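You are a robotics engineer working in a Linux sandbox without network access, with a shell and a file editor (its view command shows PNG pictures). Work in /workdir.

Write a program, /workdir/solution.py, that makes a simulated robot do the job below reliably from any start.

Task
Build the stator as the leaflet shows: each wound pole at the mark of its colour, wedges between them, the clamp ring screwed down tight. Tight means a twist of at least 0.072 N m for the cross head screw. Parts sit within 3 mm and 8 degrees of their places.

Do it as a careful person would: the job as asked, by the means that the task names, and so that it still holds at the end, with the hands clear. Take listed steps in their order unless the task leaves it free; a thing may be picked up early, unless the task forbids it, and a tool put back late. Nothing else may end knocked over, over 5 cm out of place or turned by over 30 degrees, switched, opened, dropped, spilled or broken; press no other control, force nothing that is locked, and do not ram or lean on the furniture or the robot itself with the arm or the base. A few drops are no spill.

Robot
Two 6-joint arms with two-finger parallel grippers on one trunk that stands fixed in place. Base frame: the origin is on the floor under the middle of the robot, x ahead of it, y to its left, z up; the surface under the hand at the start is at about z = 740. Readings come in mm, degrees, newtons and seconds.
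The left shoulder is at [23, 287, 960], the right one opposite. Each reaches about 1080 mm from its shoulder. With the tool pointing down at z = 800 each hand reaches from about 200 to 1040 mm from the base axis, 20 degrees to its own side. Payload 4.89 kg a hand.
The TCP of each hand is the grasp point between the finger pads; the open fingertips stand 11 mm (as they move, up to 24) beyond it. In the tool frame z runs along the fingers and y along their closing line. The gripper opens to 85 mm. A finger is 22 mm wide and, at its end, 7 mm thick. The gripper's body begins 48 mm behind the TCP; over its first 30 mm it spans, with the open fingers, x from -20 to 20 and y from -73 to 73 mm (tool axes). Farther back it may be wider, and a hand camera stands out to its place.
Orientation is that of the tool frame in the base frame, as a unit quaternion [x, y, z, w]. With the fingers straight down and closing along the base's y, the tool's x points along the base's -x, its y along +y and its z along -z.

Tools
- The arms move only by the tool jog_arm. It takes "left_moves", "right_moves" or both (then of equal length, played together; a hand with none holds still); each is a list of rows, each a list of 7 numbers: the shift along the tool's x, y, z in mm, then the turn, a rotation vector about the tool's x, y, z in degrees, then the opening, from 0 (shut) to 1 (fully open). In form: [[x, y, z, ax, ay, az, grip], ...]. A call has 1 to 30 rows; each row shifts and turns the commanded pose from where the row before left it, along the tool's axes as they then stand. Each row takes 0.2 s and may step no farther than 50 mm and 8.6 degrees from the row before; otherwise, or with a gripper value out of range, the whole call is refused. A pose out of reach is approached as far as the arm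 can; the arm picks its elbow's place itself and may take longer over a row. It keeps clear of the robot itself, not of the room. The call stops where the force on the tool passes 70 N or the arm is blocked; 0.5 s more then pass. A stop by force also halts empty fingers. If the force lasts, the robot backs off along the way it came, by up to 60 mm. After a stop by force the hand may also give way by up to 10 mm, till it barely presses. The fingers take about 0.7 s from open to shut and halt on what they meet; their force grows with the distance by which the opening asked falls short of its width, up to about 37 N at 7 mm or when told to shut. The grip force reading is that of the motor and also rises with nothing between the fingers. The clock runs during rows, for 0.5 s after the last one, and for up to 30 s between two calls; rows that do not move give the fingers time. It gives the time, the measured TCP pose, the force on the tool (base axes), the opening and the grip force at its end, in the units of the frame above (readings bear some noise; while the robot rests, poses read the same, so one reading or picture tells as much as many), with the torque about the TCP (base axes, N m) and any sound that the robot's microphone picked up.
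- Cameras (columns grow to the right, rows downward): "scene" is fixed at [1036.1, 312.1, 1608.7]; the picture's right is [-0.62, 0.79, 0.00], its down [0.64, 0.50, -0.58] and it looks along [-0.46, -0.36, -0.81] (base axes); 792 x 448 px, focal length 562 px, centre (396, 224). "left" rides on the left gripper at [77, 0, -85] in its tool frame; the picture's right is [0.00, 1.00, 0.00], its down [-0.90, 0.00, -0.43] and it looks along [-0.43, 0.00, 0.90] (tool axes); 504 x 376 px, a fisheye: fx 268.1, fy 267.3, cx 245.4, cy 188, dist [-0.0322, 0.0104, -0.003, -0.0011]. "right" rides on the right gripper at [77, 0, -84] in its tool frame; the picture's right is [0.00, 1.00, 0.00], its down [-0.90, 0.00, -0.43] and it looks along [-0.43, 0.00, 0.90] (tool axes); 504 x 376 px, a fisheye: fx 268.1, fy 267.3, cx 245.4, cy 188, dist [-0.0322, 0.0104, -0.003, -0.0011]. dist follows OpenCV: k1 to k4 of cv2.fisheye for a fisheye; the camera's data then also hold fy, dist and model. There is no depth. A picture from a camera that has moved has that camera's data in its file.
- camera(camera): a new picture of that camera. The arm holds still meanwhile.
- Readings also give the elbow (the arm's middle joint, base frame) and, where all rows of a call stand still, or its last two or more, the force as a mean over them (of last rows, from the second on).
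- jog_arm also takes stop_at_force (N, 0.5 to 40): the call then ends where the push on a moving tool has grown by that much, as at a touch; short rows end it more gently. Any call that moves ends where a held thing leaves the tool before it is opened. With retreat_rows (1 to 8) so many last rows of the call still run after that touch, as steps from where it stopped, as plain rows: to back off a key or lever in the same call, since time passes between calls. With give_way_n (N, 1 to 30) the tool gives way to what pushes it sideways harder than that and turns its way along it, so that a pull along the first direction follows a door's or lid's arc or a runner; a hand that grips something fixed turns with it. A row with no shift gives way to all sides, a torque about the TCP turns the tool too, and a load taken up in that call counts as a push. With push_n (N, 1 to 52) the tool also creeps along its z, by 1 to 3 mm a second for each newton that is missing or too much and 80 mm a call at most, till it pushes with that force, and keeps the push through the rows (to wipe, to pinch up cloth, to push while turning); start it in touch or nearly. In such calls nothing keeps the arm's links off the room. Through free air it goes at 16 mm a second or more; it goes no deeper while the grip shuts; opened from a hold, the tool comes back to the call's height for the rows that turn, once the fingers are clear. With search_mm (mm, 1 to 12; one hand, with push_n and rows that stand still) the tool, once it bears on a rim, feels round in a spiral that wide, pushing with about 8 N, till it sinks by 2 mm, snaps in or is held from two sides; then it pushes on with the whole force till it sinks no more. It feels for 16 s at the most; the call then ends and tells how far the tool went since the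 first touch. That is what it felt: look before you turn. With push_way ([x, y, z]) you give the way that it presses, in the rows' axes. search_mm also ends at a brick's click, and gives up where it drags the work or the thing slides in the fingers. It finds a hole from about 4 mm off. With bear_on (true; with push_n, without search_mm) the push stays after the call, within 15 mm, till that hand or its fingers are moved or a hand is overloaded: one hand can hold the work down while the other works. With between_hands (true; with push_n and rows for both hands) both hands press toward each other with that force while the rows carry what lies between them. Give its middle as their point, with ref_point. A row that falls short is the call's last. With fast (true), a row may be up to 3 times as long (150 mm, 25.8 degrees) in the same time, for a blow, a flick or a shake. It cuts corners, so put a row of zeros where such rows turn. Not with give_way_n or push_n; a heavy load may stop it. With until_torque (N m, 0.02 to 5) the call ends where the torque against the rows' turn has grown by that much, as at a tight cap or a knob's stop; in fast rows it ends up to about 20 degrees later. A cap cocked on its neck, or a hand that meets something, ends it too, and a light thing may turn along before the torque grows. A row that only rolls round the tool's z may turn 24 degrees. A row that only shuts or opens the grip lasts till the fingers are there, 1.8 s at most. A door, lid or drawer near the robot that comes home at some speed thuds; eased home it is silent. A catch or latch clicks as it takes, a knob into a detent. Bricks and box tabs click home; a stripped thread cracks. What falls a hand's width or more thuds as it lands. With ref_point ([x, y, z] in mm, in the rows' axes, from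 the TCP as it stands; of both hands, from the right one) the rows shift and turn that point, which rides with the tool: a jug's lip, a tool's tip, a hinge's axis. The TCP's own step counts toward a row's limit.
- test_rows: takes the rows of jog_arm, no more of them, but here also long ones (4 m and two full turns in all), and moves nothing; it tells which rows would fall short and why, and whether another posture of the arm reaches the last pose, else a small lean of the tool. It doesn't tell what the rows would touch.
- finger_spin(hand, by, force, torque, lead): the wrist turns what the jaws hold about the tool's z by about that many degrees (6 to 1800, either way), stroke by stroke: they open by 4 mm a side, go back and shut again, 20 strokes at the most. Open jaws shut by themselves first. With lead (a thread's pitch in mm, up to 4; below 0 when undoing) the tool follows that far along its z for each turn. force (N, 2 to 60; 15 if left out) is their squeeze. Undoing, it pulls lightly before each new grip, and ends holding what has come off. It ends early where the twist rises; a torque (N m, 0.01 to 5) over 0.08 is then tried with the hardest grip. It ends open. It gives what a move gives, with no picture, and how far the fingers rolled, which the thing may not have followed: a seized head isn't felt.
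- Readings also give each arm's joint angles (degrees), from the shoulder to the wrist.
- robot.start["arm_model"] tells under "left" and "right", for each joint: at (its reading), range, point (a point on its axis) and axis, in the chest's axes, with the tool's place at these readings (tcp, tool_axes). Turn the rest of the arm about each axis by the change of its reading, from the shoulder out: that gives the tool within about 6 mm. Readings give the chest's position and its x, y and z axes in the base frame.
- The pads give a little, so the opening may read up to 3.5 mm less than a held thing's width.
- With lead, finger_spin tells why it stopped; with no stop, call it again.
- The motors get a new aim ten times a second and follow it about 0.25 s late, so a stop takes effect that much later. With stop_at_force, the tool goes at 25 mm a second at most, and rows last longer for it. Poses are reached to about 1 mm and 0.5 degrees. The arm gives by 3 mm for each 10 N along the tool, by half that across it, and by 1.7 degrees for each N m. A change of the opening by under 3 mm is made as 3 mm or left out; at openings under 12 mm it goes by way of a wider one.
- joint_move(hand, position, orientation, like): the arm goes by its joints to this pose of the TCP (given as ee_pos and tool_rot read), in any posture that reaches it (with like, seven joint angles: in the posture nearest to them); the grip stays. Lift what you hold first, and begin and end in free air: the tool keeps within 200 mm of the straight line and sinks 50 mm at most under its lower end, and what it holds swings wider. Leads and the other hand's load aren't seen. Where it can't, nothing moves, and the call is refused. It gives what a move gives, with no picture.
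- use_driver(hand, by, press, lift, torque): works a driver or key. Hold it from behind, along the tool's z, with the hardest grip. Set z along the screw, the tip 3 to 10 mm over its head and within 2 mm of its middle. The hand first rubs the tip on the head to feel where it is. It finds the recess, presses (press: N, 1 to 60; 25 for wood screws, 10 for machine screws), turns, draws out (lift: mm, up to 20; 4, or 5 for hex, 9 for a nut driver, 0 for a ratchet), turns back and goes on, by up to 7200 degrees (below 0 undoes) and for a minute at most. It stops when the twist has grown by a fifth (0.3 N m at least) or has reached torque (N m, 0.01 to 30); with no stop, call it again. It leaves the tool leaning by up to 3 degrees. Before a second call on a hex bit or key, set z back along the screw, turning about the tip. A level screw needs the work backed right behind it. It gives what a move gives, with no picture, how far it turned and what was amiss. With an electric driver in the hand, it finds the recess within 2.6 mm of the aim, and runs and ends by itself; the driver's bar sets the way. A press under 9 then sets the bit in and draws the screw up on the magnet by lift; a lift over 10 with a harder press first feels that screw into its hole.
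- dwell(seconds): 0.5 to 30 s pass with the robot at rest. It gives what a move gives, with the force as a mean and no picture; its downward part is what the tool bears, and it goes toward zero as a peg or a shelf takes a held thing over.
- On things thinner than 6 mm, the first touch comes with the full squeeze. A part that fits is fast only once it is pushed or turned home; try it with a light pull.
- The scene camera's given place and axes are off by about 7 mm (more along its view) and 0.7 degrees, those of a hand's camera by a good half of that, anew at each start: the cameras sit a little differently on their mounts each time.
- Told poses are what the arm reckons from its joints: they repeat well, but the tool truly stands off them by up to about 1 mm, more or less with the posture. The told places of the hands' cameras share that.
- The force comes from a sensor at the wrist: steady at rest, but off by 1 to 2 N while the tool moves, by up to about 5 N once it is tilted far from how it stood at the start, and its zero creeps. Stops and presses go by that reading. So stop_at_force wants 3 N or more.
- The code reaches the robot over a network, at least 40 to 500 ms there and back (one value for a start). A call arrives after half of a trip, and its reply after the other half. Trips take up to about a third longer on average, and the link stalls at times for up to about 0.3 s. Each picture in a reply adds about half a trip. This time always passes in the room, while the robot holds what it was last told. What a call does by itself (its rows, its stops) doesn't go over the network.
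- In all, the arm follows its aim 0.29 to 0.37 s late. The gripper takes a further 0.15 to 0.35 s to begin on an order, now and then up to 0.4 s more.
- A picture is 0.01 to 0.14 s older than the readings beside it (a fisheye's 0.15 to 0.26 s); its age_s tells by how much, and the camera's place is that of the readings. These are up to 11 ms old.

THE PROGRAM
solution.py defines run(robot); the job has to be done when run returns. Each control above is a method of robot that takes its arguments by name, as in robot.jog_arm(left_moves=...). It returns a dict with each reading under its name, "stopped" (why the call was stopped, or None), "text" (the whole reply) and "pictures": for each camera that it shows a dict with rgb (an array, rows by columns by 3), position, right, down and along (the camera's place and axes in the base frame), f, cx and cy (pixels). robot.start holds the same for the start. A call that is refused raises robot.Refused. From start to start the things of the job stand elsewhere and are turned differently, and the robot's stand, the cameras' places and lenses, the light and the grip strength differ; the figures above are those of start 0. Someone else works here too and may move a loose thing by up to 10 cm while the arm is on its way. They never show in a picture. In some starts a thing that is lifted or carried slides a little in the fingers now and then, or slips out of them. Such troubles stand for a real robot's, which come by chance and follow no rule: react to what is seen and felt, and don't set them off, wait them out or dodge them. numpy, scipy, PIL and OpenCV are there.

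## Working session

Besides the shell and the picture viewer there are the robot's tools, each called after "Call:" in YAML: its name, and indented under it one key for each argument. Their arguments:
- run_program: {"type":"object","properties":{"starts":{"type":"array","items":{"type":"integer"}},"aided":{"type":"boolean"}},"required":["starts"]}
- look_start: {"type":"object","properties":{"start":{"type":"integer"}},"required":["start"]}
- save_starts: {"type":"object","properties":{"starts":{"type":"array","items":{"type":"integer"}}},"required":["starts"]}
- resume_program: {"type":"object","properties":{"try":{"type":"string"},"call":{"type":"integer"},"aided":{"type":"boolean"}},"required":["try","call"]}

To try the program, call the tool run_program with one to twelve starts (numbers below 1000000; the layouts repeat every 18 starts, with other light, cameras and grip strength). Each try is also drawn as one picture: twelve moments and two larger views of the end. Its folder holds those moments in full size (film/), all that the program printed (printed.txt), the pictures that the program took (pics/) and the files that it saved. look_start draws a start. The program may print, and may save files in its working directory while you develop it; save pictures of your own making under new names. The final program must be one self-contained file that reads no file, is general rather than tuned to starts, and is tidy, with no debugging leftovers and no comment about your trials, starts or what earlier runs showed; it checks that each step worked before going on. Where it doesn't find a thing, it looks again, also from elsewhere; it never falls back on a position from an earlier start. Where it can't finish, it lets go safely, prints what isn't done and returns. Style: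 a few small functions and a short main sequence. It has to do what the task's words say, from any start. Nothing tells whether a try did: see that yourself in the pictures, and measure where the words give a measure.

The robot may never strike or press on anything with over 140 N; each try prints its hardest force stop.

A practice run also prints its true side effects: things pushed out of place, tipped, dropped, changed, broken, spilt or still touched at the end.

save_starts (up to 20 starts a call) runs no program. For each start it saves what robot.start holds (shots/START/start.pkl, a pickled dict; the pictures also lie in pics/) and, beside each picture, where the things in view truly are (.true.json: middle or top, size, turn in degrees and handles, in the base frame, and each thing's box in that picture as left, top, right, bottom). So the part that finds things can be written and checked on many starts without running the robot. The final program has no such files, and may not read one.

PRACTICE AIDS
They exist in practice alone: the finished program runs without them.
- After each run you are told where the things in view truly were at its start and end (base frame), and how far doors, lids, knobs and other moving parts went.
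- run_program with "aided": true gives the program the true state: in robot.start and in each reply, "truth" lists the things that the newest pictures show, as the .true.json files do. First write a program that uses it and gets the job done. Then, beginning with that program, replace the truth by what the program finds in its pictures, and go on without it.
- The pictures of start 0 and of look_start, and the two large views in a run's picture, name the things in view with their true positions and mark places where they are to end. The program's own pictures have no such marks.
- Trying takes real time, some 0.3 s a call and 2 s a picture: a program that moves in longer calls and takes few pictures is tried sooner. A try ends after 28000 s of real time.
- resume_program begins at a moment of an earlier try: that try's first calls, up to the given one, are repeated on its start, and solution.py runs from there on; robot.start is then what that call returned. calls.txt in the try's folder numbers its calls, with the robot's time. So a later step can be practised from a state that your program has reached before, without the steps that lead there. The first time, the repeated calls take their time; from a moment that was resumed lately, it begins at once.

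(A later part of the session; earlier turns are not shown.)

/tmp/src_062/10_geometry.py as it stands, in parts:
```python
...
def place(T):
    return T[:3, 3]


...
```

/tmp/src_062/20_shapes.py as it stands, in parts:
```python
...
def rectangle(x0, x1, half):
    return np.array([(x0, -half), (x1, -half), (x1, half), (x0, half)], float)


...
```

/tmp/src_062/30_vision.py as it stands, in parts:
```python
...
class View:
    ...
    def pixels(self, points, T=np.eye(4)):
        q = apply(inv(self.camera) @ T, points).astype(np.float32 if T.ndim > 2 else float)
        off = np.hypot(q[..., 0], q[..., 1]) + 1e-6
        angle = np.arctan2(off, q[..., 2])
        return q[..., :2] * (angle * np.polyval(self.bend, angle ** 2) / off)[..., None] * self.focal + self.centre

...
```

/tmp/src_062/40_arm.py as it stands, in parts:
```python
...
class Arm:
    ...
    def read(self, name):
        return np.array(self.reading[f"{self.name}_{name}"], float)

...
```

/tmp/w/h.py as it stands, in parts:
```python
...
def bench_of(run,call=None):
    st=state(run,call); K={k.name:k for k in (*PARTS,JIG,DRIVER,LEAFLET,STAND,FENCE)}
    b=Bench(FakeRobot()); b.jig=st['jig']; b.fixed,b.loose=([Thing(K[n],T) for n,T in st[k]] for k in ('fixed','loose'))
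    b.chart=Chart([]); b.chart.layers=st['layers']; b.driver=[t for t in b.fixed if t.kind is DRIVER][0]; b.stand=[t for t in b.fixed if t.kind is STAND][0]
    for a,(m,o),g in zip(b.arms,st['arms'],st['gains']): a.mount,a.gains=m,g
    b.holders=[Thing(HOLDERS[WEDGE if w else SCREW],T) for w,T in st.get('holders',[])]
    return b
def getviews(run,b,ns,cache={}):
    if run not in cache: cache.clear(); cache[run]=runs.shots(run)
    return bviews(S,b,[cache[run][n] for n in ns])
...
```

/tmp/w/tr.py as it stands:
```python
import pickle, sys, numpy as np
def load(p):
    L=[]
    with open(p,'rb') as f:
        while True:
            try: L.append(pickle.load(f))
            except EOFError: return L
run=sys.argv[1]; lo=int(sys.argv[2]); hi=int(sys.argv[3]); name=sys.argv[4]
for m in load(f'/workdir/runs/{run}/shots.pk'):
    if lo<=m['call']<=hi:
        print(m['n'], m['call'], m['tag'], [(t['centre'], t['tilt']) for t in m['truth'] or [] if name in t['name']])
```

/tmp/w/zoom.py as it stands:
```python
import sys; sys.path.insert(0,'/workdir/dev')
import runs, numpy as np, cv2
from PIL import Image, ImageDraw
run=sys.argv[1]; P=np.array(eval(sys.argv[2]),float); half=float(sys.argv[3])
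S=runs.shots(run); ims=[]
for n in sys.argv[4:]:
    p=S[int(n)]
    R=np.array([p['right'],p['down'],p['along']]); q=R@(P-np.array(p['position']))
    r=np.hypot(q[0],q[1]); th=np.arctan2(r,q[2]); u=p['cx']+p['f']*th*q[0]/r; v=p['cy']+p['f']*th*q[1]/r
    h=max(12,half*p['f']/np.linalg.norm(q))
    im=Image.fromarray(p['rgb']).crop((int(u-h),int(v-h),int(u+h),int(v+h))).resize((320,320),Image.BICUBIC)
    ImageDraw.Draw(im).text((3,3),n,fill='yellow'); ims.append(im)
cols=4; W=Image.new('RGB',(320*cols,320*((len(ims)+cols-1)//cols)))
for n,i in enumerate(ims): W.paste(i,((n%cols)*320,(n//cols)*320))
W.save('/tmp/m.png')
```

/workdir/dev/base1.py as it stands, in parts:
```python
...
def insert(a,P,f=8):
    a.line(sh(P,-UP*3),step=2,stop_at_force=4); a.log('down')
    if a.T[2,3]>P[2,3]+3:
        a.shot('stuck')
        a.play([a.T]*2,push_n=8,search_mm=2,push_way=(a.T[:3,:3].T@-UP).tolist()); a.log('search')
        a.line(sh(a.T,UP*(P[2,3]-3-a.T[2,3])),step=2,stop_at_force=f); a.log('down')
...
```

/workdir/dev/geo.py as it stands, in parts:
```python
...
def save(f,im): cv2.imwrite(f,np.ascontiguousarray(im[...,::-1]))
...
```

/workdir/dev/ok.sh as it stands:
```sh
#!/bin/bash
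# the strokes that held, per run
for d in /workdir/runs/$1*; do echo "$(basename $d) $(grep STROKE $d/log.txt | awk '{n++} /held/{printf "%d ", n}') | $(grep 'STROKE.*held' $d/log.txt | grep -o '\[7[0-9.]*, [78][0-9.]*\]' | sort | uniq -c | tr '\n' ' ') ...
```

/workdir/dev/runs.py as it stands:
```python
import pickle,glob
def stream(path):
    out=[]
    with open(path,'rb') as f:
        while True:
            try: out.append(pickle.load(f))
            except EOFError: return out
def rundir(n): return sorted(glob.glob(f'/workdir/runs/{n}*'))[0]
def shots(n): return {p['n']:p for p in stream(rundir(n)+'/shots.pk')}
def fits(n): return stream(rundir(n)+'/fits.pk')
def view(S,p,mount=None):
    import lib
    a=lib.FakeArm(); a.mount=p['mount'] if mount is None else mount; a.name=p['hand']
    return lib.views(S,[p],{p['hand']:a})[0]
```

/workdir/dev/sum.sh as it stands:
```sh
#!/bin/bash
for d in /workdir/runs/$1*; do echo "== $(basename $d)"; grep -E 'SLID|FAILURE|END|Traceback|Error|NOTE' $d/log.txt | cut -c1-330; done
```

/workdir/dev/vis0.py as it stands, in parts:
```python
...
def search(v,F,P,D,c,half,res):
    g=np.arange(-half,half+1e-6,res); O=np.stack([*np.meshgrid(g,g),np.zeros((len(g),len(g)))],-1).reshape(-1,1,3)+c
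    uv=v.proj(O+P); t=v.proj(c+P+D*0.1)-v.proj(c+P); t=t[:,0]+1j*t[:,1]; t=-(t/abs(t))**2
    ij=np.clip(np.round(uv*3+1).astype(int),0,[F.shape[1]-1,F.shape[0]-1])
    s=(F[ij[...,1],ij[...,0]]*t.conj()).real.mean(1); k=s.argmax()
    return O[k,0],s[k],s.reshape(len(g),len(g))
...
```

Call:
run_program:
  starts: [11000,11003,11005,11006,11009,11012,11015]
  aided: true

```text
start 11000: the program ran to its end; ended at 2201 s after 1127 calls; force stops 0; side effects: none; picture: runs/062_start11000/film.png
truly, at the start (base frame, mm): insulating disc middle [995.0, 74.0, 749.0], turned -117.0 degrees; red wound pole middle [735.0, -20.0, 768.0], turned -5.0 degrees; yellow wound pole middle [680.0, 74.0, 768.0], turned -144.0 degrees; blue wound pole middle [815.0, 243.0, 768.0], turned 13.0 degrees; red wound pole middle [838.0, 116.0, 768.0], turned -21.0 degrees; yellow wound pole middle [783.0, 96.0, 768.0], turned 3.0 degrees; blue wound pole middle [706.0, 145.0, 768.0], turned -1.0 degrees; slot wedge middle [745.0, -250.0, 771.0], turned 0.0 degrees; slot wedge middle [745.0, -300.0, 771.0], turned 0.0 degrees; slot wedge middle [745.0, -350.0, 771.0], turned 0.0 degrees; slot wedge middle [795.0, -250.0, 771.0], turned 0.0 degrees; slot wedge middle [795.0, -300.0, 771.0], turned 0.0 degrees; slot wedge middle [795.0, -350.0, 771.0], turned 0.0 degrees; clamp ring middle [950.0, -317.0, 745.0], turned -39.0 degrees; cross screwdriver middle [927.0, 195.0, 848.0], turned -109.0 degrees
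truly, at the end (base frame, mm): insulating disc middle [865.0, -90.0, 757.0], turned -115.0 degrees; red wound pole middle [865.0, -132.0, 778.0], turned -90.0 degrees; yellow wound pole middle [902.0, -112.0, 778.0], turned -30.0 degrees; blue wound pole middle [902.0, -69.0, 778.0], turned 30.0 degrees; red wound pole middle [865.0, -48.0, 778.0], turned 90.0 degrees; yellow wound pole middle [828.0, -69.0, 778.0], turned 150.0 degrees; blue wound pole middle [829.0, -111.0, 778.0], turned -150.0 degrees; slot wedge middle [887.0, -128.0, 777.0], turned -60.0 degrees; slot wedge middle [822.0, -90.0, 777.0], turned -180.0 degrees; slot wedge middle [888.0, -52.0, 777.0], turned 60.0 degrees; slot wedge middle [843.0, -128.0, 777.0], turned -122.0 degrees; slot wedge middle [843.0, -52.0, 777.0], turned 121.0 degrees; slot wedge middle [909.0, -91.0, 777.0], turned -1.0 degrees; clamp ring middle [860.0, -82.0, 793.0], turned 30.0 degrees; cross head screw middle [827.0, -24.0, 789.0], turned -133.0 degrees; cross head screw middle [941.0, -90.0, 789.0], turned -154.0 degrees
The stator is built and its screws are tight.

start 11003: the program ran to its end; ended at 1968 s after 1010 calls; force stops 0; side effects: none; picture: runs/062_start11003/film.png
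truly, at the start (base frame, mm): insulating disc middle [881.0, -196.0, 749.0], turned -129.0 degrees; red wound pole middle [840.0, -71.0, 768.0], turned -74.0 degrees; yellow wound pole middle [918.0, -78.0, 768.0], turned -109.0 degrees; blue wound pole middle [1020.0, -71.0, 768.0], turned -93.0 degrees; red wound pole middle [790.0, 53.0, 768.0], turned -5.0 degrees; yellow wound pole middle [905.0, 65.0, 768.0], turned -83.0 degrees; blue wound pole middle [981.0, 22.0, 768.0], turned -100.0 degrees; slot wedge middle [550.0, 5.0, 771.0], turned -90.0 degrees; slot wedge middle [500.0, 5.0, 771.0], turned -90.0 degrees; slot wedge middle [450.0, 5.0, 771.0], turned -90.0 degrees; slot wedge middle [550.0, -45.0, 771.0], turned -90.0 degrees; slot wedge middle [500.0, -45.0, 771.0], turned -90.0 degrees; slot wedge middle [450.0, -45.0, 771.0], turned -90.0 degrees; clamp ring middle [501.0, -207.0, 745.0], turned -120.0 degrees; cross head screw middle [556.0, 75.0, 753.0], turned 180.0 degrees; cross head screw middle [520.0, 75.0, 753.0], turned 180.0 degrees
truly, at the end (base frame, mm): insulating disc middle [709.0, -115.0, 757.0], turned -129.0 degrees; red wound pole middle [668.0, -115.0, 778.0], turned -179.0 degrees; yellow wound pole middle [731.0, -78.0, 778.0], turned 60.0 degrees; blue wound pole middle [689.0, -78.0, 778.0], turned 120.0 degrees; red wound pole middle [752.0, -115.0, 778.0], turned 1.0 degrees; yellow wound pole middle [689.0, -151.0, 778.0], turned -119.0 degrees; blue wound pole middle [731.0, -152.0, 778.0], turned -60.0 degrees; slot wedge middle [672.0, -93.0, 777.0], turned 150.0 degrees; slot wedge middle [672.0, -137.0, 777.0], turned -151.0 degrees; slot wedge middle [748.0, -94.0, 777.0], turned 31.0 degrees; slot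 wedge middle [710.0, -159.0, 777.0], turned -93.0 degrees; slot wedge middle [749.0, -137.0, 777.0], turned -30.0 degrees; slot wedge middle [710.0, -71.0, 777.0], turned 90.0 degrees; clamp ring middle [718.0, -111.0, 793.0], turned -60.0 degrees
Looking again: the driver slipped out of the fingers.
The stator is built and its screws are tight.

start 11005: the program ran to its end; ended at 5961 s after 2816 calls; force stops 0; side effects: none; picture: runs/062_start11005/film.png
truly, at the start (base frame, mm): insulating disc middle [698.0, 54.0, 749.0], turned -167.0 degrees; red wound pole middle [815.0, -69.0, 768.0], turned -75.0 degrees; yellow wound pole middle [885.0, -75.0, 768.0], turned -20.0 degrees; blue wound pole middle [991.0, -68.0, 768.0], turned -65.0 degrees; red wound pole middle [816.0, 12.0, 768.0], turned -84.0 degrees; yellow wound pole middle [875.0, 51.0, 768.0], turned -63.0 degrees; blue wound pole middle [992.0, -9.0, 768.0], turned -28.0 degrees; slot wedge middle [500.0, 5.0, 771.0], turned -90.0 degrees; slot wedge middle [450.0, 5.0, 771.0], turned -90.0 degrees; slot wedge middle [400.0, 5.0, 771.0], turned -90.0 degrees; slot wedge middle [500.0, -45.0, 771.0], turned -90.0 degrees; slot wedge middle [450.0, -45.0, 771.0], turned -90.0 degrees; slot wedge middle [400.0, -45.0, 771.0], turned -90.0 degrees; clamp ring middle [428.0, -200.0, 745.0], turned -111.0 degrees; cross head screw middle [506.0, 75.0, 753.0], turned 180.0 degrees; cross head screw middle [470.0, 75.0, 753.0], turned 180.0 degrees
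truly, at the end (base frame, mm): insulating disc middle [660.0, -115.0, 757.0], turned -168.0 degrees; red wound pole middle [618.0, -115.0, 778.0], turned 180.0 degrees; yellow wound pole middle [681.0, -78.0, 778.0], turned 59.0 degrees; blue wound pole middle [681.0, -152.0, 778.0], turned -60.0 degrees; red wound pole middle [703.0, -115.0, 778.0], turned 0.0 degrees; yellow wound pole middle [639.0, -152.0, 778.0], turned -120.0 degrees; blue wound pole middle [639.0, -79.0, 778.0], turned 120.0 degrees; slot wedge middle [660.0, -71.0, 777.0], turned 90.0 degrees; slot wedge middle [622.0, -92.0, 777.0], turned 150.0 degrees; slot wedge middle [660.0, -158.0, 777.0], turned -90.0 degrees; slot wedge middle [623.0, -137.0, 777.0], turned -150.0 degrees; slot wedge middle [698.0, -137.0, 777.0], turned -30.0 degrees; slot wedge middle [698.0, -92.0, 777.0], turned 31.0 degrees; clamp ring middle [668.0, -111.0, 793.0], turned -60.0 degrees; cross head screw middle [594.0, -77.0, 794.0], turned 146.0 degrees; cross head screw middle [512.0, 31.0, 743.0], turned 64.0 degrees
Looking again: the fingers got no hold of the disc.
Looking again: the yellow pole slipped out of the fingers.
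Looking again: the blue pole slipped out of the fingers.
Looking again: the screw slipped out of the fingers.
Looking again: no hand can take the screw where it is needed.
Looking again: no hand can take the screw where it is needed.
Looking again: the fingers got no hold of the screw.
Looking again: no hand can take the screw where it is needed.
Looking again: no hand can take the screw where it is needed.
Looking again: no hand can take the screw where it is needed.
Looking again: no hand can take the screw where it is needed.
Looking again: no hand can take the screw where it is needed.
Looking again: the screw is not where it was.
Looking again: no hand can take the screw where it is needed.
Looking again: no hand can take the screw where it is needed.
Looking again: the screw is not where it was.
Looking again: no hand can take the screw where it is needed.
Looking again: no hand can take the screw where it is needed.
Looking again: the fingers got no hold of the screw.
Looking again: no hand can take the screw where it is needed.
Looking again: no hand can take the screw where it is needed.
Looking again: the fingers got no hold of the screw.
Looking again: no hand can take the screw where it is needed.
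Looking again: no hand can take the screw where it is needed.
Looking again: no hand can take the screw where it is needed.
Looking again: no hand can take the screw where it is needed.
Looking again: no hand can take the screw where it is needed.
Looking again: the screw is not where it was.
Looking again: no hand can take the screw where it is needed.
Looking again: no hand can take the screw where it is needed.
Looking again: the screw is not where it was.
Looking again: no hand can take the screw where it is needed.
Looking again: no hand can take the screw where it is needed.
Stopped, as too many tries failed. Not done: screw (1 to put in), screw (3 to tighten).

start 11006: the program ran to its end; ended at 2221 s after 1156 calls; force stops 0; side effects: none; picture: runs/062_start11006/film.png
truly, at the start (base frame, mm): insulating disc middle [920.0, 73.0, 749.0], turned -99.0 degrees; red wound pole middle [811.0, 82.0, 768.0], turned 4.0 degrees; yellow wound pole middle [828.0, 157.0, 768.0], turned -175.0 degrees; blue wound pole middle [867.0, 252.0, 768.0], turned -95.0 degrees; red wound pole middle [727.0, -57.0, 768.0], turned 20.0 degrees; yellow wound pole middle [765.0, 149.0, 768.0], turned 42.0 degrees; blue wound pole middle [660.0, 103.0, 768.0], turned 81.0 degrees; slot wedge middle [744.0, -250.0, 771.0], turned 0.0 degrees; slot wedge middle [744.0, -300.0, 771.0], turned 0.0 degrees; slot wedge middle [744.0, -350.0, 771.0], turned 0.0 degrees; slot wedge middle [794.0, -250.0, 771.0], turned 0.0 degrees; slot wedge middle [794.0, -300.0, 771.0], turned 0.0 degrees; slot wedge middle [794.0, -350.0, 771.0], turned 0.0 degrees; clamp ring middle [919.0, -361.0, 745.0], turned 170.0 degrees
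truly, at the end (base frame, mm): insulating disc middle [865.0, -91.0, 757.0], turned -96.0 degrees; red wound pole middle [865.0, -133.0, 778.0], turned -90.0 degrees; yellow wound pole middle [829.0, -69.0, 778.0], turned 150.0 degrees; blue wound pole middle [829.0, -111.0, 778.0], turned -151.0 degrees; red wound pole middle [865.0, -49.0, 778.0], turned 90.0 degrees; yellow wound pole middle [901.0, -112.0, 778.0], turned -29.0 degrees; blue wound pole middle [901.0, -69.0, 778.0], turned 30.0 degrees; slot wedge middle [842.0, -129.0, 777.0], turned -120.0 degrees; slot wedge middle [909.0, -91.0, 777.0], turned 2.0 degrees; slot wedge middle [843.0, -52.0, 777.0], turned 120.0 degrees; slot wedge middle [887.0, -128.0, 777.0], turned -60.0 degrees; slot wedge middle [887.0, -52.0, 777.0], turned 60.0 degrees; slot wedge middle [821.0, -90.0, 777.0], turned 178.0 degrees; clamp ring middle [860.0, -98.0, 793.0], turned 150.0 degrees; cross head screw middle [827.0, -156.0, 789.0], turned -155.0 degrees; cross head screw middle [941.0, -90.0, 789.0], turned -111.0 degrees
The stator is built and its screws are tight.

start 11009: the program ran to its end; ended at 2124 s after 1079 calls; force stops 0; side effects: none; picture: runs/062_start11009/film.png
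truly, at the start (base frame, mm): insulating disc middle [986.0, 197.0, 749.0], turned 180.0 degrees; red wound pole middle [839.0, 154.0, 768.0], turned -122.0 degrees; yellow wound pole middle [855.0, 221.0, 768.0], turned 10.0 degrees; blue wound pole middle [841.0, 343.0, 768.0], turned 6.0 degrees; red wound pole middle [671.0, 86.0, 768.0], turned 49.0 degrees; yellow wound pole middle [782.0, 230.0, 768.0], turned 24.0 degrees; blue wound pole middle [711.0, 179.0, 768.0], turned -26.0 degrees; slot wedge middle [744.0, -150.0, 771.0], turned 0.0 degrees; slot wedge middle [744.0, -200.0, 771.0], turned 0.0 degrees; slot wedge middle [744.0, -250.0, 771.0], turned 0.0 degrees; slot wedge middle [794.0, -150.0, 771.0], turned 0.0 degrees; slot wedge middle [794.0, -200.0, 771.0], turned 0.0 degrees; slot wedge middle [794.0, -250.0, 771.0], turned 0.0 degrees; clamp ring middle [939.0, -198.0, 745.0], turned -30.0 degrees
truly, at the end (base frame, mm): insulating disc middle [865.0, 10.0, 757.0], turned 178.0 degrees; red wound pole middle [865.0, 52.0, 778.0], turned 89.0 degrees; yellow wound pole middle [829.0, 30.0, 778.0], turned 150.0 degrees; blue wound pole middle [901.0, 30.0, 778.0], turned 30.0 degrees; red wound pole middle [865.0, -33.0, 778.0], turned -90.0 degrees; yellow wound pole middle [902.0, -12.0, 778.0], turned -30.0 degrees; blue wound pole middle [828.0, -12.0, 778.0], turned -150.0 degrees; slot wedge middle [821.0, 10.0, 777.0], turned 180.0 degrees; slot wedge middle [843.0, 48.0, 777.0], turned 121.0 degrees; slot wedge middle [887.0, 47.0, 777.0], turned 60.0 degrees; slot wedge middle [843.0, -29.0, 777.0], turned -120.0 degrees; slot wedge middle [887.0, -29.0, 777.0], turned -60.0 degrees; slot wedge middle [909.0, 9.0, 777.0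], turned 0.0 degrees; clamp ring middle [860.0, 17.0, 793.0], turned 30.0 degrees; cross head screw middle [941.0, 10.0, 789.0], turned -119.0 degrees; cross head screw middle [827.0, 75.0, 789.0], turned -119.0 degrees
The stator is built and its screws are tight.

start 11012: the program ran to its end; ended at 2194 s after 1087 calls; force stops 0; side effects: none; picture: runs/062_start11012/film.png
truly, at the start (base frame, mm): insulating disc middle [905.0, -214.0, 749.0], turned 87.0 degrees; red wound pole middle [792.0, -36.0, 768.0], turned -102.0 degrees; yellow wound pole middle [854.0, 13.0, 768.0], turned -101.0 degrees; blue wound pole middle [1051.0, -140.0, 768.0], turned -76.0 degrees; red wound pole middle [741.0, 55.0, 768.0], turned -94.0 degrees; yellow wound pole middle [861.0, -77.0, 768.0], turned -119.0 degrees; blue wound pole middle [995.0, 29.0, 768.0], turned -112.0 degrees; slot wedge middle [550.0, -45.0, 771.0], turned -90.0 degrees; slot wedge middle [500.0, -45.0, 771.0], turned -90.0 degrees; slot wedge middle [450.0, -45.0, 771.0], turned -90.0 degrees; slot wedge middle [550.0, -95.0, 771.0], turned -90.0 degrees; slot wedge middle [500.0, -95.0, 771.0], turned -90.0 degrees; slot wedge middle [450.0, -95.0, 771.0], turned -90.0 degrees; clamp ring middle [502.0, -243.0, 745.0], turned -128.0 degrees; cross head screw middle [556.0, 25.0, 753.0], turned 180.0 degrees; cross head screw middle [520.0, 25.0, 753.0], turned 180.0 degrees
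truly, at the end (base frame, mm): insulating disc middle [710.0, -165.0, 757.0], turned 87.0 degrees; red wound pole middle [668.0, -165.0, 778.0], turned -180.0 degrees; yellow wound pole middle [732.0, -128.0, 778.0], turned 60.0 degrees; blue wound pole middle [689.0, -129.0, 778.0], turned 120.0 degrees; red wound pole middle [752.0, -165.0, 778.0], turned 1.0 degrees; yellow wound pole middle [689.0, -201.0, 778.0], turned -119.0 degrees; blue wound pole middle [731.0, -202.0, 778.0], turned -59.0 degrees; slot wedge middle [710.0, -209.0, 777.0], turned -89.0 degrees; slot wedge middle [672.0, -187.0, 777.0], turned -151.0 degrees; slot wedge middle [711.0, -121.0, 777.0], turned 89.0 degrees; slot wedge middle [748.0, -188.0, 777.0], turned -30.0 degrees; slot wedge middle [672.0, -142.0, 777.0], turned 152.0 degrees; slot wedge middle [748.0, -142.0, 777.0], turned 30.0 degrees; clamp ring middle [718.0, -160.0, 793.0], turned -60.0 degrees; cross head screw middle [776.0, -127.0, 789.0], turned 80.0 degrees; cross head screw middle [644.0, -127.0, 789.0], turned 103.0 degrees
Looking again: the red pole is not where it was.
The stator is built and its screws are tight.

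start 11015: the program ran to its end; ended at 1786 s after 939 calls; force stops 0; side effects: none; picture: runs/062_start11015/film.png
truly, at the start (base frame, mm): insulating disc middle [857.0, -220.0, 749.0], turned -1.0 degrees; red wound pole middle [705.0, 27.0, 768.0], turned -101.0 degrees; yellow wound pole middle [812.0, -110.0, 768.0], turned 74.0 degrees; blue wound pole middle [936.0, -90.0, 768.0], turned -99.0 degrees; red wound pole middle [813.0, -1.0, 768.0], turned -96.0 degrees; yellow wound pole middle [902.0, 41.0, 768.0], turned -59.0 degrees; blue wound pole middle [957.0, 3.0, 768.0], turned 100.0 degrees; slot wedge middle [500.0, 6.0, 771.0], turned -90.0 degrees; slot wedge middle [450.0, 6.0, 771.0], turned -90.0 degrees; slot wedge middle [400.0, 6.0, 771.0], turned -90.0 degrees; slot wedge middle [500.0, -44.0, 771.0], turned -90.0 degrees; slot wedge middle [450.0, -44.0, 771.0], turned -90.0 degrees; slot wedge middle [400.0, -44.0, 771.0], turned -90.0 degrees; clamp ring middle [423.0, -192.0, 745.0], turned -116.0 degrees; cross head screw middle [506.0, 75.0, 753.0], turned -180.0 degrees; cross head screw middle [470.0, 75.0, 753.0], turned -180.0 degrees
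truly, at the end (base frame, mm): insulating disc middle [660.0, -114.0, 757.0], turned -1.0 degrees; red wound pole middle [618.0, -115.0, 778.0], turned -180.0 degrees; yellow wound pole middle [681.0, -78.0, 778.0], turned 60.0 degrees; blue wound pole middle [681.0, -151.0, 778.0], turned -59.0 degrees; red wound pole middle [703.0, -115.0, 778.0], turned 0.0 degrees; yellow wound pole middle [639.0, -152.0, 778.0], turned -120.0 degrees; blue wound pole middle [639.0, -78.0, 778.0], turned 119.0 degrees; slot wedge middle [660.0, -159.0, 777.0], turned -89.0 degrees; slot wedge middle [698.0, -93.0, 777.0], turned 31.0 degrees; slot wedge middle [660.0, -72.0, 777.0], turned 91.0 degrees; slot wedge middle [622.0, -138.0, 777.0], turned -150.0 degrees; slot wedge middle [698.0, -137.0, 777.0], turned -30.0 degrees; slot wedge middle [622.0, -93.0, 777.0], turned 149.0 degrees; clamp ring middle [668.0, -110.0, 793.0], turned -60.0 degrees; cross head screw middle [660.0, -191.0, 789.0], turned 107.0 degrees; cross head screw middle [594.0, -77.0, 789.0], turned 104.0 degrees
The stator is built and its screws are tight.
```

```bash
cd /workdir; dev/sum.sh 062 | cut -c1-170 | head -70; dev/ok.sh 062; grep -h PIN runs/062*/log.txt | cut -d']' -f2- | tr '\n' ';'; tail -qn1 runs/062*/printed.txt
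```

```text
== 062_start11000
[341 727s] NOTE seen slid clamp ring [0.6, 1.3, -6.8, 5.5, 3.2, 0.0]
[1127 2200s] END 306 MB
== 062_start11003
[112 240s] SLID yellow pole travel/jog tool [0.4, -0.2, 3.1] base [0.3, -0.4, -3.1] tilt 1 -> 0 at [689.0, -152.0, 846.0] w 11.9
[113 240s] NOTE seen slid yellow pole [0.5, -1.3, -3.7, -1.3, -0.0, 0.0]
[199 413s] SLID blue pole travel/jog tool [0.7, 0.7, 4.0] base [1.0, -0.2, -4.0] tilt 1 -> 1 at [689.0, -79.0, 845.0] w 11.9
[347 670s] SLID clamp ring travel/jog tool [2.9, -0.6, 4.8] base [-0.5, -2.1, -5.2] tilt 0 -> 3 at [718.0, -110.0, 827.0] w 12.8
[348 670s] NOTE seen slid clamp ring [-1.4, -1.5, -8.1, -4.8, 2.8, -0.0]
[819 1572s] FAILURE the driver slipped out of the fingers
[1010 1968s] END 325 MB
== 062_start11005
[47 113s] FAILURE the fingers got no hold of the disc
[172 358s] SLID yellow pole travel/jog tool [0.9, 34.1, 93.6] base [-32.5, 11.2, -93.5] tilt 1 -> 90 at [853.0, -64.0, 756.0] w 0.0
[173 360s] FAILURE the yellow pole slipped out of the fingers
[229 510s] SLID yellow pole set_in/jog tool [-0.4, -0.5, 2.5] base [0.1, -0.6, -2.5] tilt 1 -> 1 at [683.0, -78.0, 820.0] w 12.0
[249 567s] FAILURE the blue pole slipped out of the fingers
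[591 1181s] FAILURE the screw slipped out of the fingers
[625 1249s] FAILURE no hand can take the screw where it is needed
[709 1437s] FAILURE no hand can take the screw where it is needed
[743 1509s] FAILURE the fingers got no hold of the screw
[856 1742s] FAILURE no hand can take the screw where it is needed
[938 1922s] FAILURE no hand can take the screw where it is needed
[1004 2063s] FAILURE no hand can take the screw where it is needed
[1111 2291s] FAILURE no hand can take the screw where it is needed
[1202 2488s] FAILURE no hand can take the screw where it is needed
[1230 2548s] FAILURE the screw is not where it was
[1335 2766s] FAILURE no hand can take the screw where it is needed
[1421 2953s] FAILURE no hand can take the screw where it is needed
[1449 3013s] FAILURE the screw is not where it was
[1548 3220s] FAILURE no hand can take the screw where it is needed
[1634 3406s] FAILURE no hand can take the screw where it is needed
[1667 3475s] FAILURE the fingers got no hold of the screw
[1773 3694s] FAILURE no hand can take the screw where it is needed
[1863 3888s] FAILURE no hand can take the screw where it is needed
[1896 3957s] FAILURE the fingers got no hold of the screw
[2004 4181s] FAILURE no hand can take the screw where it is needed
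[2092 4374s] FAILURE no hand can take the screw where it is needed
[2183 4576s] FAILURE no hand can take the screw where it is needed
[2277 4781s] FAILURE no hand can take the screw where it is needed
[2361 4968s] FAILURE no hand can take the screw where it is needed
[2389 5029s] FAILURE the screw is not where it was
[2497 5256s] FAILURE no hand can take the screw where it is needed
[2589 5460s] FAILURE no hand can take the screw where it is needed
[2617 5523s] FAILURE the screw is not where it was
[2726 5752s] FAILURE no hand can take the screw where it is needed
[2814 5945s] FAILURE no hand can take the screw where it is needed
[2814 5945s] FAILURE too many tries failed
[2816 5961s] END 312 MB
== 062_start11006
[135 291s] NOTE seen slid yellow pole [0.1, -0.3, 2.4, -0.0, -0.1, -0.0]
[332 673s] SLID clamp ring travel/jog tool [-0.9, 0.1, 3.9] base [0.1, -0.2, -4.0] tilt 1 -> 5 at [861.0, -99.0, 828.0] w 13.1
[333 673s] NOTE seen slid clamp ring [-0.5, -0.0, -8.8, 1.1, 0.6, -0.0]
[405 790s] SLID screw lower/jog tool [-2.0, 0.9, 2.2] base [2.6, -0.5, -1.6] tilt 5 -> 0 at [941.0, -90.0, 794.0] w 0.0
[406 791s] FAILURE the screw slipped out of the fingers
[407 792s] NOTE feeling for a slipped screw
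[1156 2220s] END 304 MB
== 062_start11009
[1079 2124s] END 306 MB
== 062_start11012
[62 146s] FAILURE the red pole is not where it was
[123 312s] SLID red pole lower/jog tool [-2.5, -1.4, 0.5] base [1.4, 2.5, -0.5] tilt 1 -> 1 at [752.0, -165.0, 799.0] w 12.1
[1087 2193s] END 327 MB
== 062_start11015
[939 1786s] END 288 MB
062_start11000 26 27 52 53 78 79  |       4 [780.0, 798.0] 
062_start11003 13 14 27 28 41 42  |       4 [780.0, 798.0] 
062_start11005  | 
062_start11006 26 27 52 53 80 81  |       4 [780.0, 798.0] 
062_start11009 13 14 39 40 65 66  |       4 [780.0, 798.0] 
062_start11012 14 16 17 31 32 45 46  |       5 [780.0, 798.0] 
062_start11015 13 14 27 28 41 42  |       4 [780.0, 798.0] 
 PIN True [0.2, 0.2, 0.0] 823.0; PIN True [0.2, 0.1, 0.0] 823.4; PIN True [0.3, 0.2, 0.0] 824.8; PIN True [0.1, 0.2, 0.1] 823.1; PIN True [0.2, 0.1, 0.0] 823.7; PIN True [0.2, 0.1, 0.1] 823.4; PIN False [0.9, 2.2, 0.2] 825.6; PIN True [0.2, 0.1, 0.1] 822.9; PIN False [3.0, 0.8, 1.0] 822.8; PIN False [1.8, 2.4, 0.2] 825.8; PIN True [0.1, 0.1, 0.0] 823.2; PIN True [0.2, 0.2, 0.0] 823.3; PIN True [0.2, 0.1, 0.0] 823.4; PIN False [2.6, 3.0, 0.2] 826.3; PIN True [0.2, 0.1, 0.1] 823.9; PIN False [1.7, 1.7, 1.3] 824.7; PIN True [0.3, 0.1, 0.0] 823.4; PIN True [0.3, 0.2, 0.1] 825.3; PIN True [0.2, 0.1, 0.1] 823.3; PIN True [0.1, 0.2, 0.0] 823.6; PIN True [0.2, 0.2, 0.0] 823.0; PIN True [0.2, 0.1, 0.1] 823.0; PIN True [0.2, 0.1, 0.0] 823.6; PIN True [0.1, 0.1, 0.0] 823.0;The stator is built and its screws are tight.
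The stator is built and its screws are tight.
Stopped, as too many tries failed. Not done: screw (1 to put in), screw (3 to tighten).
The stator is built and its screws are tight.
The stator is built and its screws are tight.
The stator is built and its screws are tight.
The stator is built and its screws are tight.
```

```bash
cd /workdir; awk -F'[][ ]' '($2>=580 && $2<=745)' runs/062_start11005/log.txt | grep -E 'FALLEN|PLAN|FAIL|STATE|approach|take/|lift|lower|fingers' | grep -v 'mv fingers.*w 0.0' | cut -c1-175 | head -40; python3 /tmp/w/tr.py 062_start11005 590 630 'cross head screw' | cut -c1-150
```

```text
[580 1165s] STATE screw
[580 1165s] PLAN screw [435.0, 78.0, 744.0] ('right', 0.0, [726.0, -76.0, 785.0], [41.0, 509.0, 782.0, 0.0, 0.0, 109.0])
[580 1165s] PLAN screw [435.0, 78.0, 744.0] ('right', 0.0, [726.0, -76.0, 785.0], [41.0, 509.0, 782.0, 0.0, 0.0, 109.0])
[581 1166s]   mv fingers/jog r 1  [595.0, -76.0, 857.1] F [-0.1, 0.5, -0.4] Mz -0.01 w 20.8  
[584 1169s] FIT bring/approach screw pic [84] 0.19->0.34 d [-1.3, -1.0, 0.0, 0.0, 0.0, 0.0] at [433.9, 76.8, 744.0] 0 
[584 1169s] PLAN screw [434.0, 77.0, 744.0] ('right', 0.0, [726.0, -76.0, 785.0], [41.0, 507.0, 782.0, 0.0, 0.0, 109.0])
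[585 1171s]   mv take/jog r 2  [433.6, 76.6, 807.1] F [0.1, 0.0, 0.1] Mz 0.0 w 20.8  
[586 1174s]   mv take/jog r 9 {'stop_at_force': 5} [433.8, 76.7, 782.0] F [0.2, 0.1, 0.4] Mz 0.02 w 20.8  
[587 1175s]   mv fingers/jog r 1  [433.8, 76.7, 782.1] F [0.2, 0.3, 0.6] Mz 0.02 w 8.8  
[588 1176s]   mv lift/jog r 3  [433.6, 76.6, 806.7] F [-0.2, 0.5, 0.0] Mz -0.01 w 8.8  
[591 1181s] FAILURE the screw slipped out of the fingers
[616 1228s] FALLEN screw pics [91, 92, 93] guess [507.0, 7.0, 753.0] 0.12 [498.0, 9.1, 749.0] head 0.0 tilt 0.0  2s
[625 1249s] FALLEN screw pics [94, 95, 96] guess [518.0, 38.0, 749.0] 0.35 [511.1, 33.0, 743.8] head 8.0 tilt 80.0 | true cross hea d[0.7, -2.0, -0.8] yaw 64.0 tilt 80 z [736.
[625 1249s] STATE screw
[625 1249s] PLAN screw [502.0, 32.0, 742.0] None
[625 1249s] FAILURE no hand can take the screw where it is needed
[649 1305s] FALLEN screw pics [103, 104, 105] guess [494.0, -47.0, 753.0] 0.13 [499.5, -43.8, 749.0] head 0.0 tilt 0.0  2s
[658 1325s] FALLEN screw pics [106, 107, 108] guess [456.0, -40.0, 753.0] 0.14 [448.6, -41.6, 749.0] head 0.0 tilt 0.0  2s
[669 1350s] FALLEN screw pics [109, 110, 111] guess [444.0, 5.0, 753.0] 0.12 [451.8, 13.5, 749.0] head 0.0 tilt 0.0  2s
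[680 1372s] FALLEN screw pics [112, 113, 114] guess [407.0, -41.0, 753.0] 0.13 [399.0, -42.6, 749.0] head 0.0 tilt 0.0  2s
[691 1398s] FALLEN screw pics [115, 116, 117] guess [494.0, 8.0, 753.0] 0.12 [498.1, 7.9, 746.0] head 0.0 tilt 0.0  2s
[700 1418s] FALLEN screw pics [118, 119, 120] guess [407.0, 9.0, 753.0] 0.12 [392.8, 3.0, 749.0] head 0.0 tilt 0.0  2s
[709 1437s] FALLEN screw pics [121, 122, 123] guess [517.0, 35.0, 749.0] 0.38 [511.6, 33.3, 743.8] head 8.0 tilt 80.0 | true cross hea d[0.3, -2.3, -0.8] yaw 64.0 tilt 80 z [7
[709 1437s] STATE screw
[709 1437s] PLAN screw [503.0, 32.0, 742.0] None
[709 1437s] FAILURE no hand can take the screw where it is needed
[733 1491s] FALLEN screw pics [130, 131, 132] guess [277.0, -91.0, 749.0] 0.40 [269.0, -96.1, 746.0] head 0.0 tilt 0.0  2s
[733 1491s] STATE screw
[733 1491s] PLAN screw [269.0, -96.0, 737.0] ('right', 0.0, [726.0, -76.0, 785.0], [37.0, 262.0, 775.0, 0.0, 0.0, 112.0])
[733 1491s] PLAN screw [269.0, -96.0, 737.0] ('right', 0.0, [726.0, -76.0, 785.0], [37.0, 262.0, 775.0, 0.0, 0.0, 112.0])
[734 1497s]   mv fingers/jog r 1  [243.6, -83.7, 819.1] F [0.4, -0.3, 0.0] Mz 0.0 w 20.8  
[737 1500s] FIT bring/approach fscrew pic [133] 0.17->0.38 d [3.9, 14.4, 0.0, 0.0, 0.0, 0.0] at [272.8, -81.7, 737.1] -1 
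[737 1500s] PLAN screw [273.0, -82.0, 737.0] ('right', 0.0, [726.0, -76.0, 785.0], [38.0, 277.0, 775.0, 0.0, 0.0, 111.0])
[738 1501s]   mv take/jog r 2  [272.5, -81.8, 800.8] F [-0.4, -0.9, 0.1] Mz 0.01 w 20.8  
[739 1504s]   mv take/jog r 9 {'stop_at_force': 5} [272.2, -82.2, 775.3] F [-0.1, -0.4, 0.2] Mz 0.01 w 20.8  
[742 1508s]   mv fingers/jog r 1  [273.2, -81.4, 775.5] F [-0.1, -0.2, -0.2] Mz 0.0 w 20.8  
[743 1509s]   mv take/jog r 3  [273.3, -81.6, 825.5] F [-0.1, -0.7, -0.5] Mz -0.02 w 20.8  
[743 1509s] FAILURE the fingers got no hold of the screw
85 595 take_breath/survey [([594.0, -77.0, 794.0], 0), ([660.0, -191.0, 794.0], 0)]
86 597 take_breath/survey [([594.0, -77.0, 794.0], 0), ([660.0, -191.0, 794.0], 0)]
87 599 take_breath/survey [([512.0, 31.0, 743.0], 80)]
88 602 take_breath/survey [([594.0, -77.0, 794.0], 0), ([660.0, -191.0, 794.0], 0)]
89 604 take_breath/survey []
90 606 take_breath/survey []
91 610 examine/views_round [([594.0, -77.0, 794.0], 0), ([512.0, 31.0, 743.0], 80)]
92 613 examine/views_round [([594.0, -77.0, 794.0], 0), ([512.0, 31.0, 743.0], 80)]
93 616 examine/views_round [([594.0, -77.0, 794.0], 0), ([512.0, 31.0, 743.0], 80)]
94 619 examine/views_round [([594.0, -77.0, 794.0], 0), ([512.0, 31.0, 743.0], 80)]
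95 622 examine/views_round [([512.0, 31.0, 743.0], 80)]
96 625 examine/views_round [([594.0, -77.0, 794.0], 0), ([512.0, 31.0, 743.0], 80)]
97 628 take_breath/survey [([660.0, -191.0, 794.0], 0)]
98 630 take_breath/survey [([594.0, -77.0, 794.0], 0), ([660.0, -191.0, 794.0], 0)]
```

```bash
cd /workdir; n=$(grep -m1 'FALLEN screw' runs/062_start11005/log.txt | grep -o 'pics \[[0-9, ]*\]' | tr -d 'pics[],'); echo $n; python3 /tmp/w/zoom.py 062_start11005 "(512,31,743)" 70 $n
```

```text
91 92 93
```

View /tmp/m.png

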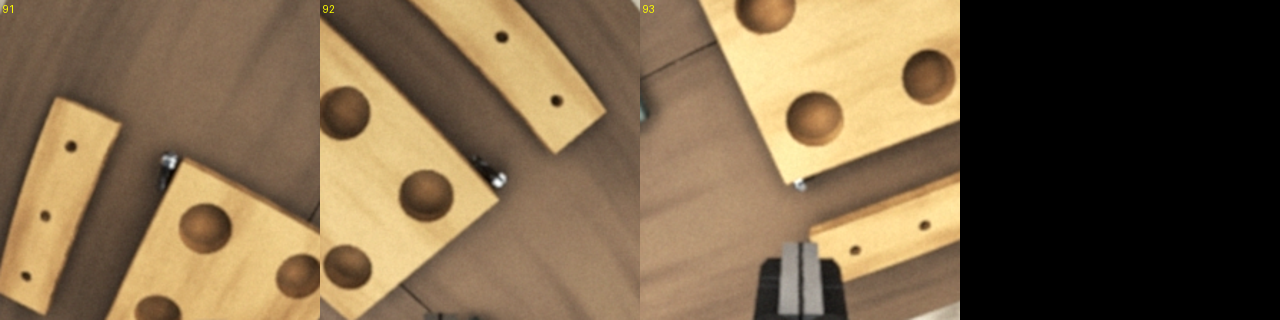

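```bash
cd /workdir; cat > /tmp/w/hold.py <<'E'
import sys; sys.path.insert(0,'/tmp/w')
from h import *
import cv2
from PIL import Image, ImageDraw
b=bench_of('062_start11005',580)
V=getviews('062_start11005',b,[91,92,112,118])
xs,ys=np.arange(350,560,0.5),np.arange(110,-100,-0.5)
ims=[]
for v,z in ((V[0],755),(V[1],755),(V[0],748),(V[1],748)):
    G=np.dstack([*np.meshgrid(xs,ys),np.full((len(ys),len(xs)),z)])
    im=Image.fromarray(cv2.remap(v.rgb,v.pixels(G).astype(np.float32),None,cv2.INTER_CUBIC)); d=ImageDraw.Draw(im)
    for t in b.holders:
        P=t.points; lo,hi=P.min(0),P.max(0)
        if abs(hi[2]-z)<1: d.rectangle([(lo[0]-350)*2,(110-hi[1])*2,(hi[0]-350)*2,(110-lo[1])*2],outline='cyan')
    d.text((3,3),str(z),fill='red'); ims.append(im)
W=Image.new('RGB',(840,840))
for n,i in enumerate(ims): W.paste(i,((n%2)*420,(n//2)*420))
W.save('/tmp/m.png')
print([np.round(place(t.pose),1).tolist() for t in b.holders])
E
OMP_NUM_THREADS=1 python3 /tmp/w/hold.py
python3 - <<'E'
import glob,re
n=0;runs=0
for d in sorted(glob.glob('/workdir/runs/0[3-6]*')):
    try: L=open(d+'/log.txt').read().split('\n')
    except: continue
    if not L[0].startswith(('[1 ','[2 ','[0 ')): continue
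    k=sum('STATE screw' in l for l in L)
    if not k: continue
    runs+=1
    for i,l in enumerate(L):
        if 'FAILURE the screw slipped' in l:
            m=[x for x in L[max(0,i-4):i] if ' mv ' in x]
            print(d[-15:], [re.search(r'mv (\S+)',x).group(1) for x in m][-2], re.search(r'\[\d+\.\d, -?\d+\.\d, \d+\.\d\]',m[-1]).group(0), 'stuck' if any('too many' in x for x in L) else '')
    streak=best=0
    for l in L:
        if 'FAILURE' in l: streak+=1
        if 'SEAT' in l or 'held' in l and 'STROKE' in l: best=max(best,streak); streak=0
    if best>4: print('   streak',d[-15:],best)
print(runs)
E
```

```text
[[500.7, -43.2, 740.0], [499.8, 7.8, 740.0], [441.1, -42.0, 740.0], [389.4, 8.1, 740.0], [448.3, 8.3, 740.0], [390.1, -41.4, 740.0], [504.9, 78.1, 740.0], [433.8, 76.9, 740.0], [471.0, 76.7, 740.0]]
s/031_start1023 travel/jog [603.1, -35.2, 857.3] stuck
   streak s/044_start4032 12
   streak s/044_start4034 11
   streak s/044_start4037 11
s/049_start6003 set_in/jog [939.3, -91.1, 827.4] stuck
/058_start10025 lower/jog [725.9, -76.9, 825.8] 
/062_start11005 travel/jog [569.2, 29.2, 857.8] stuck
/062_start11006 lower/jog [938.3, -90.5, 827.8] 
57
```

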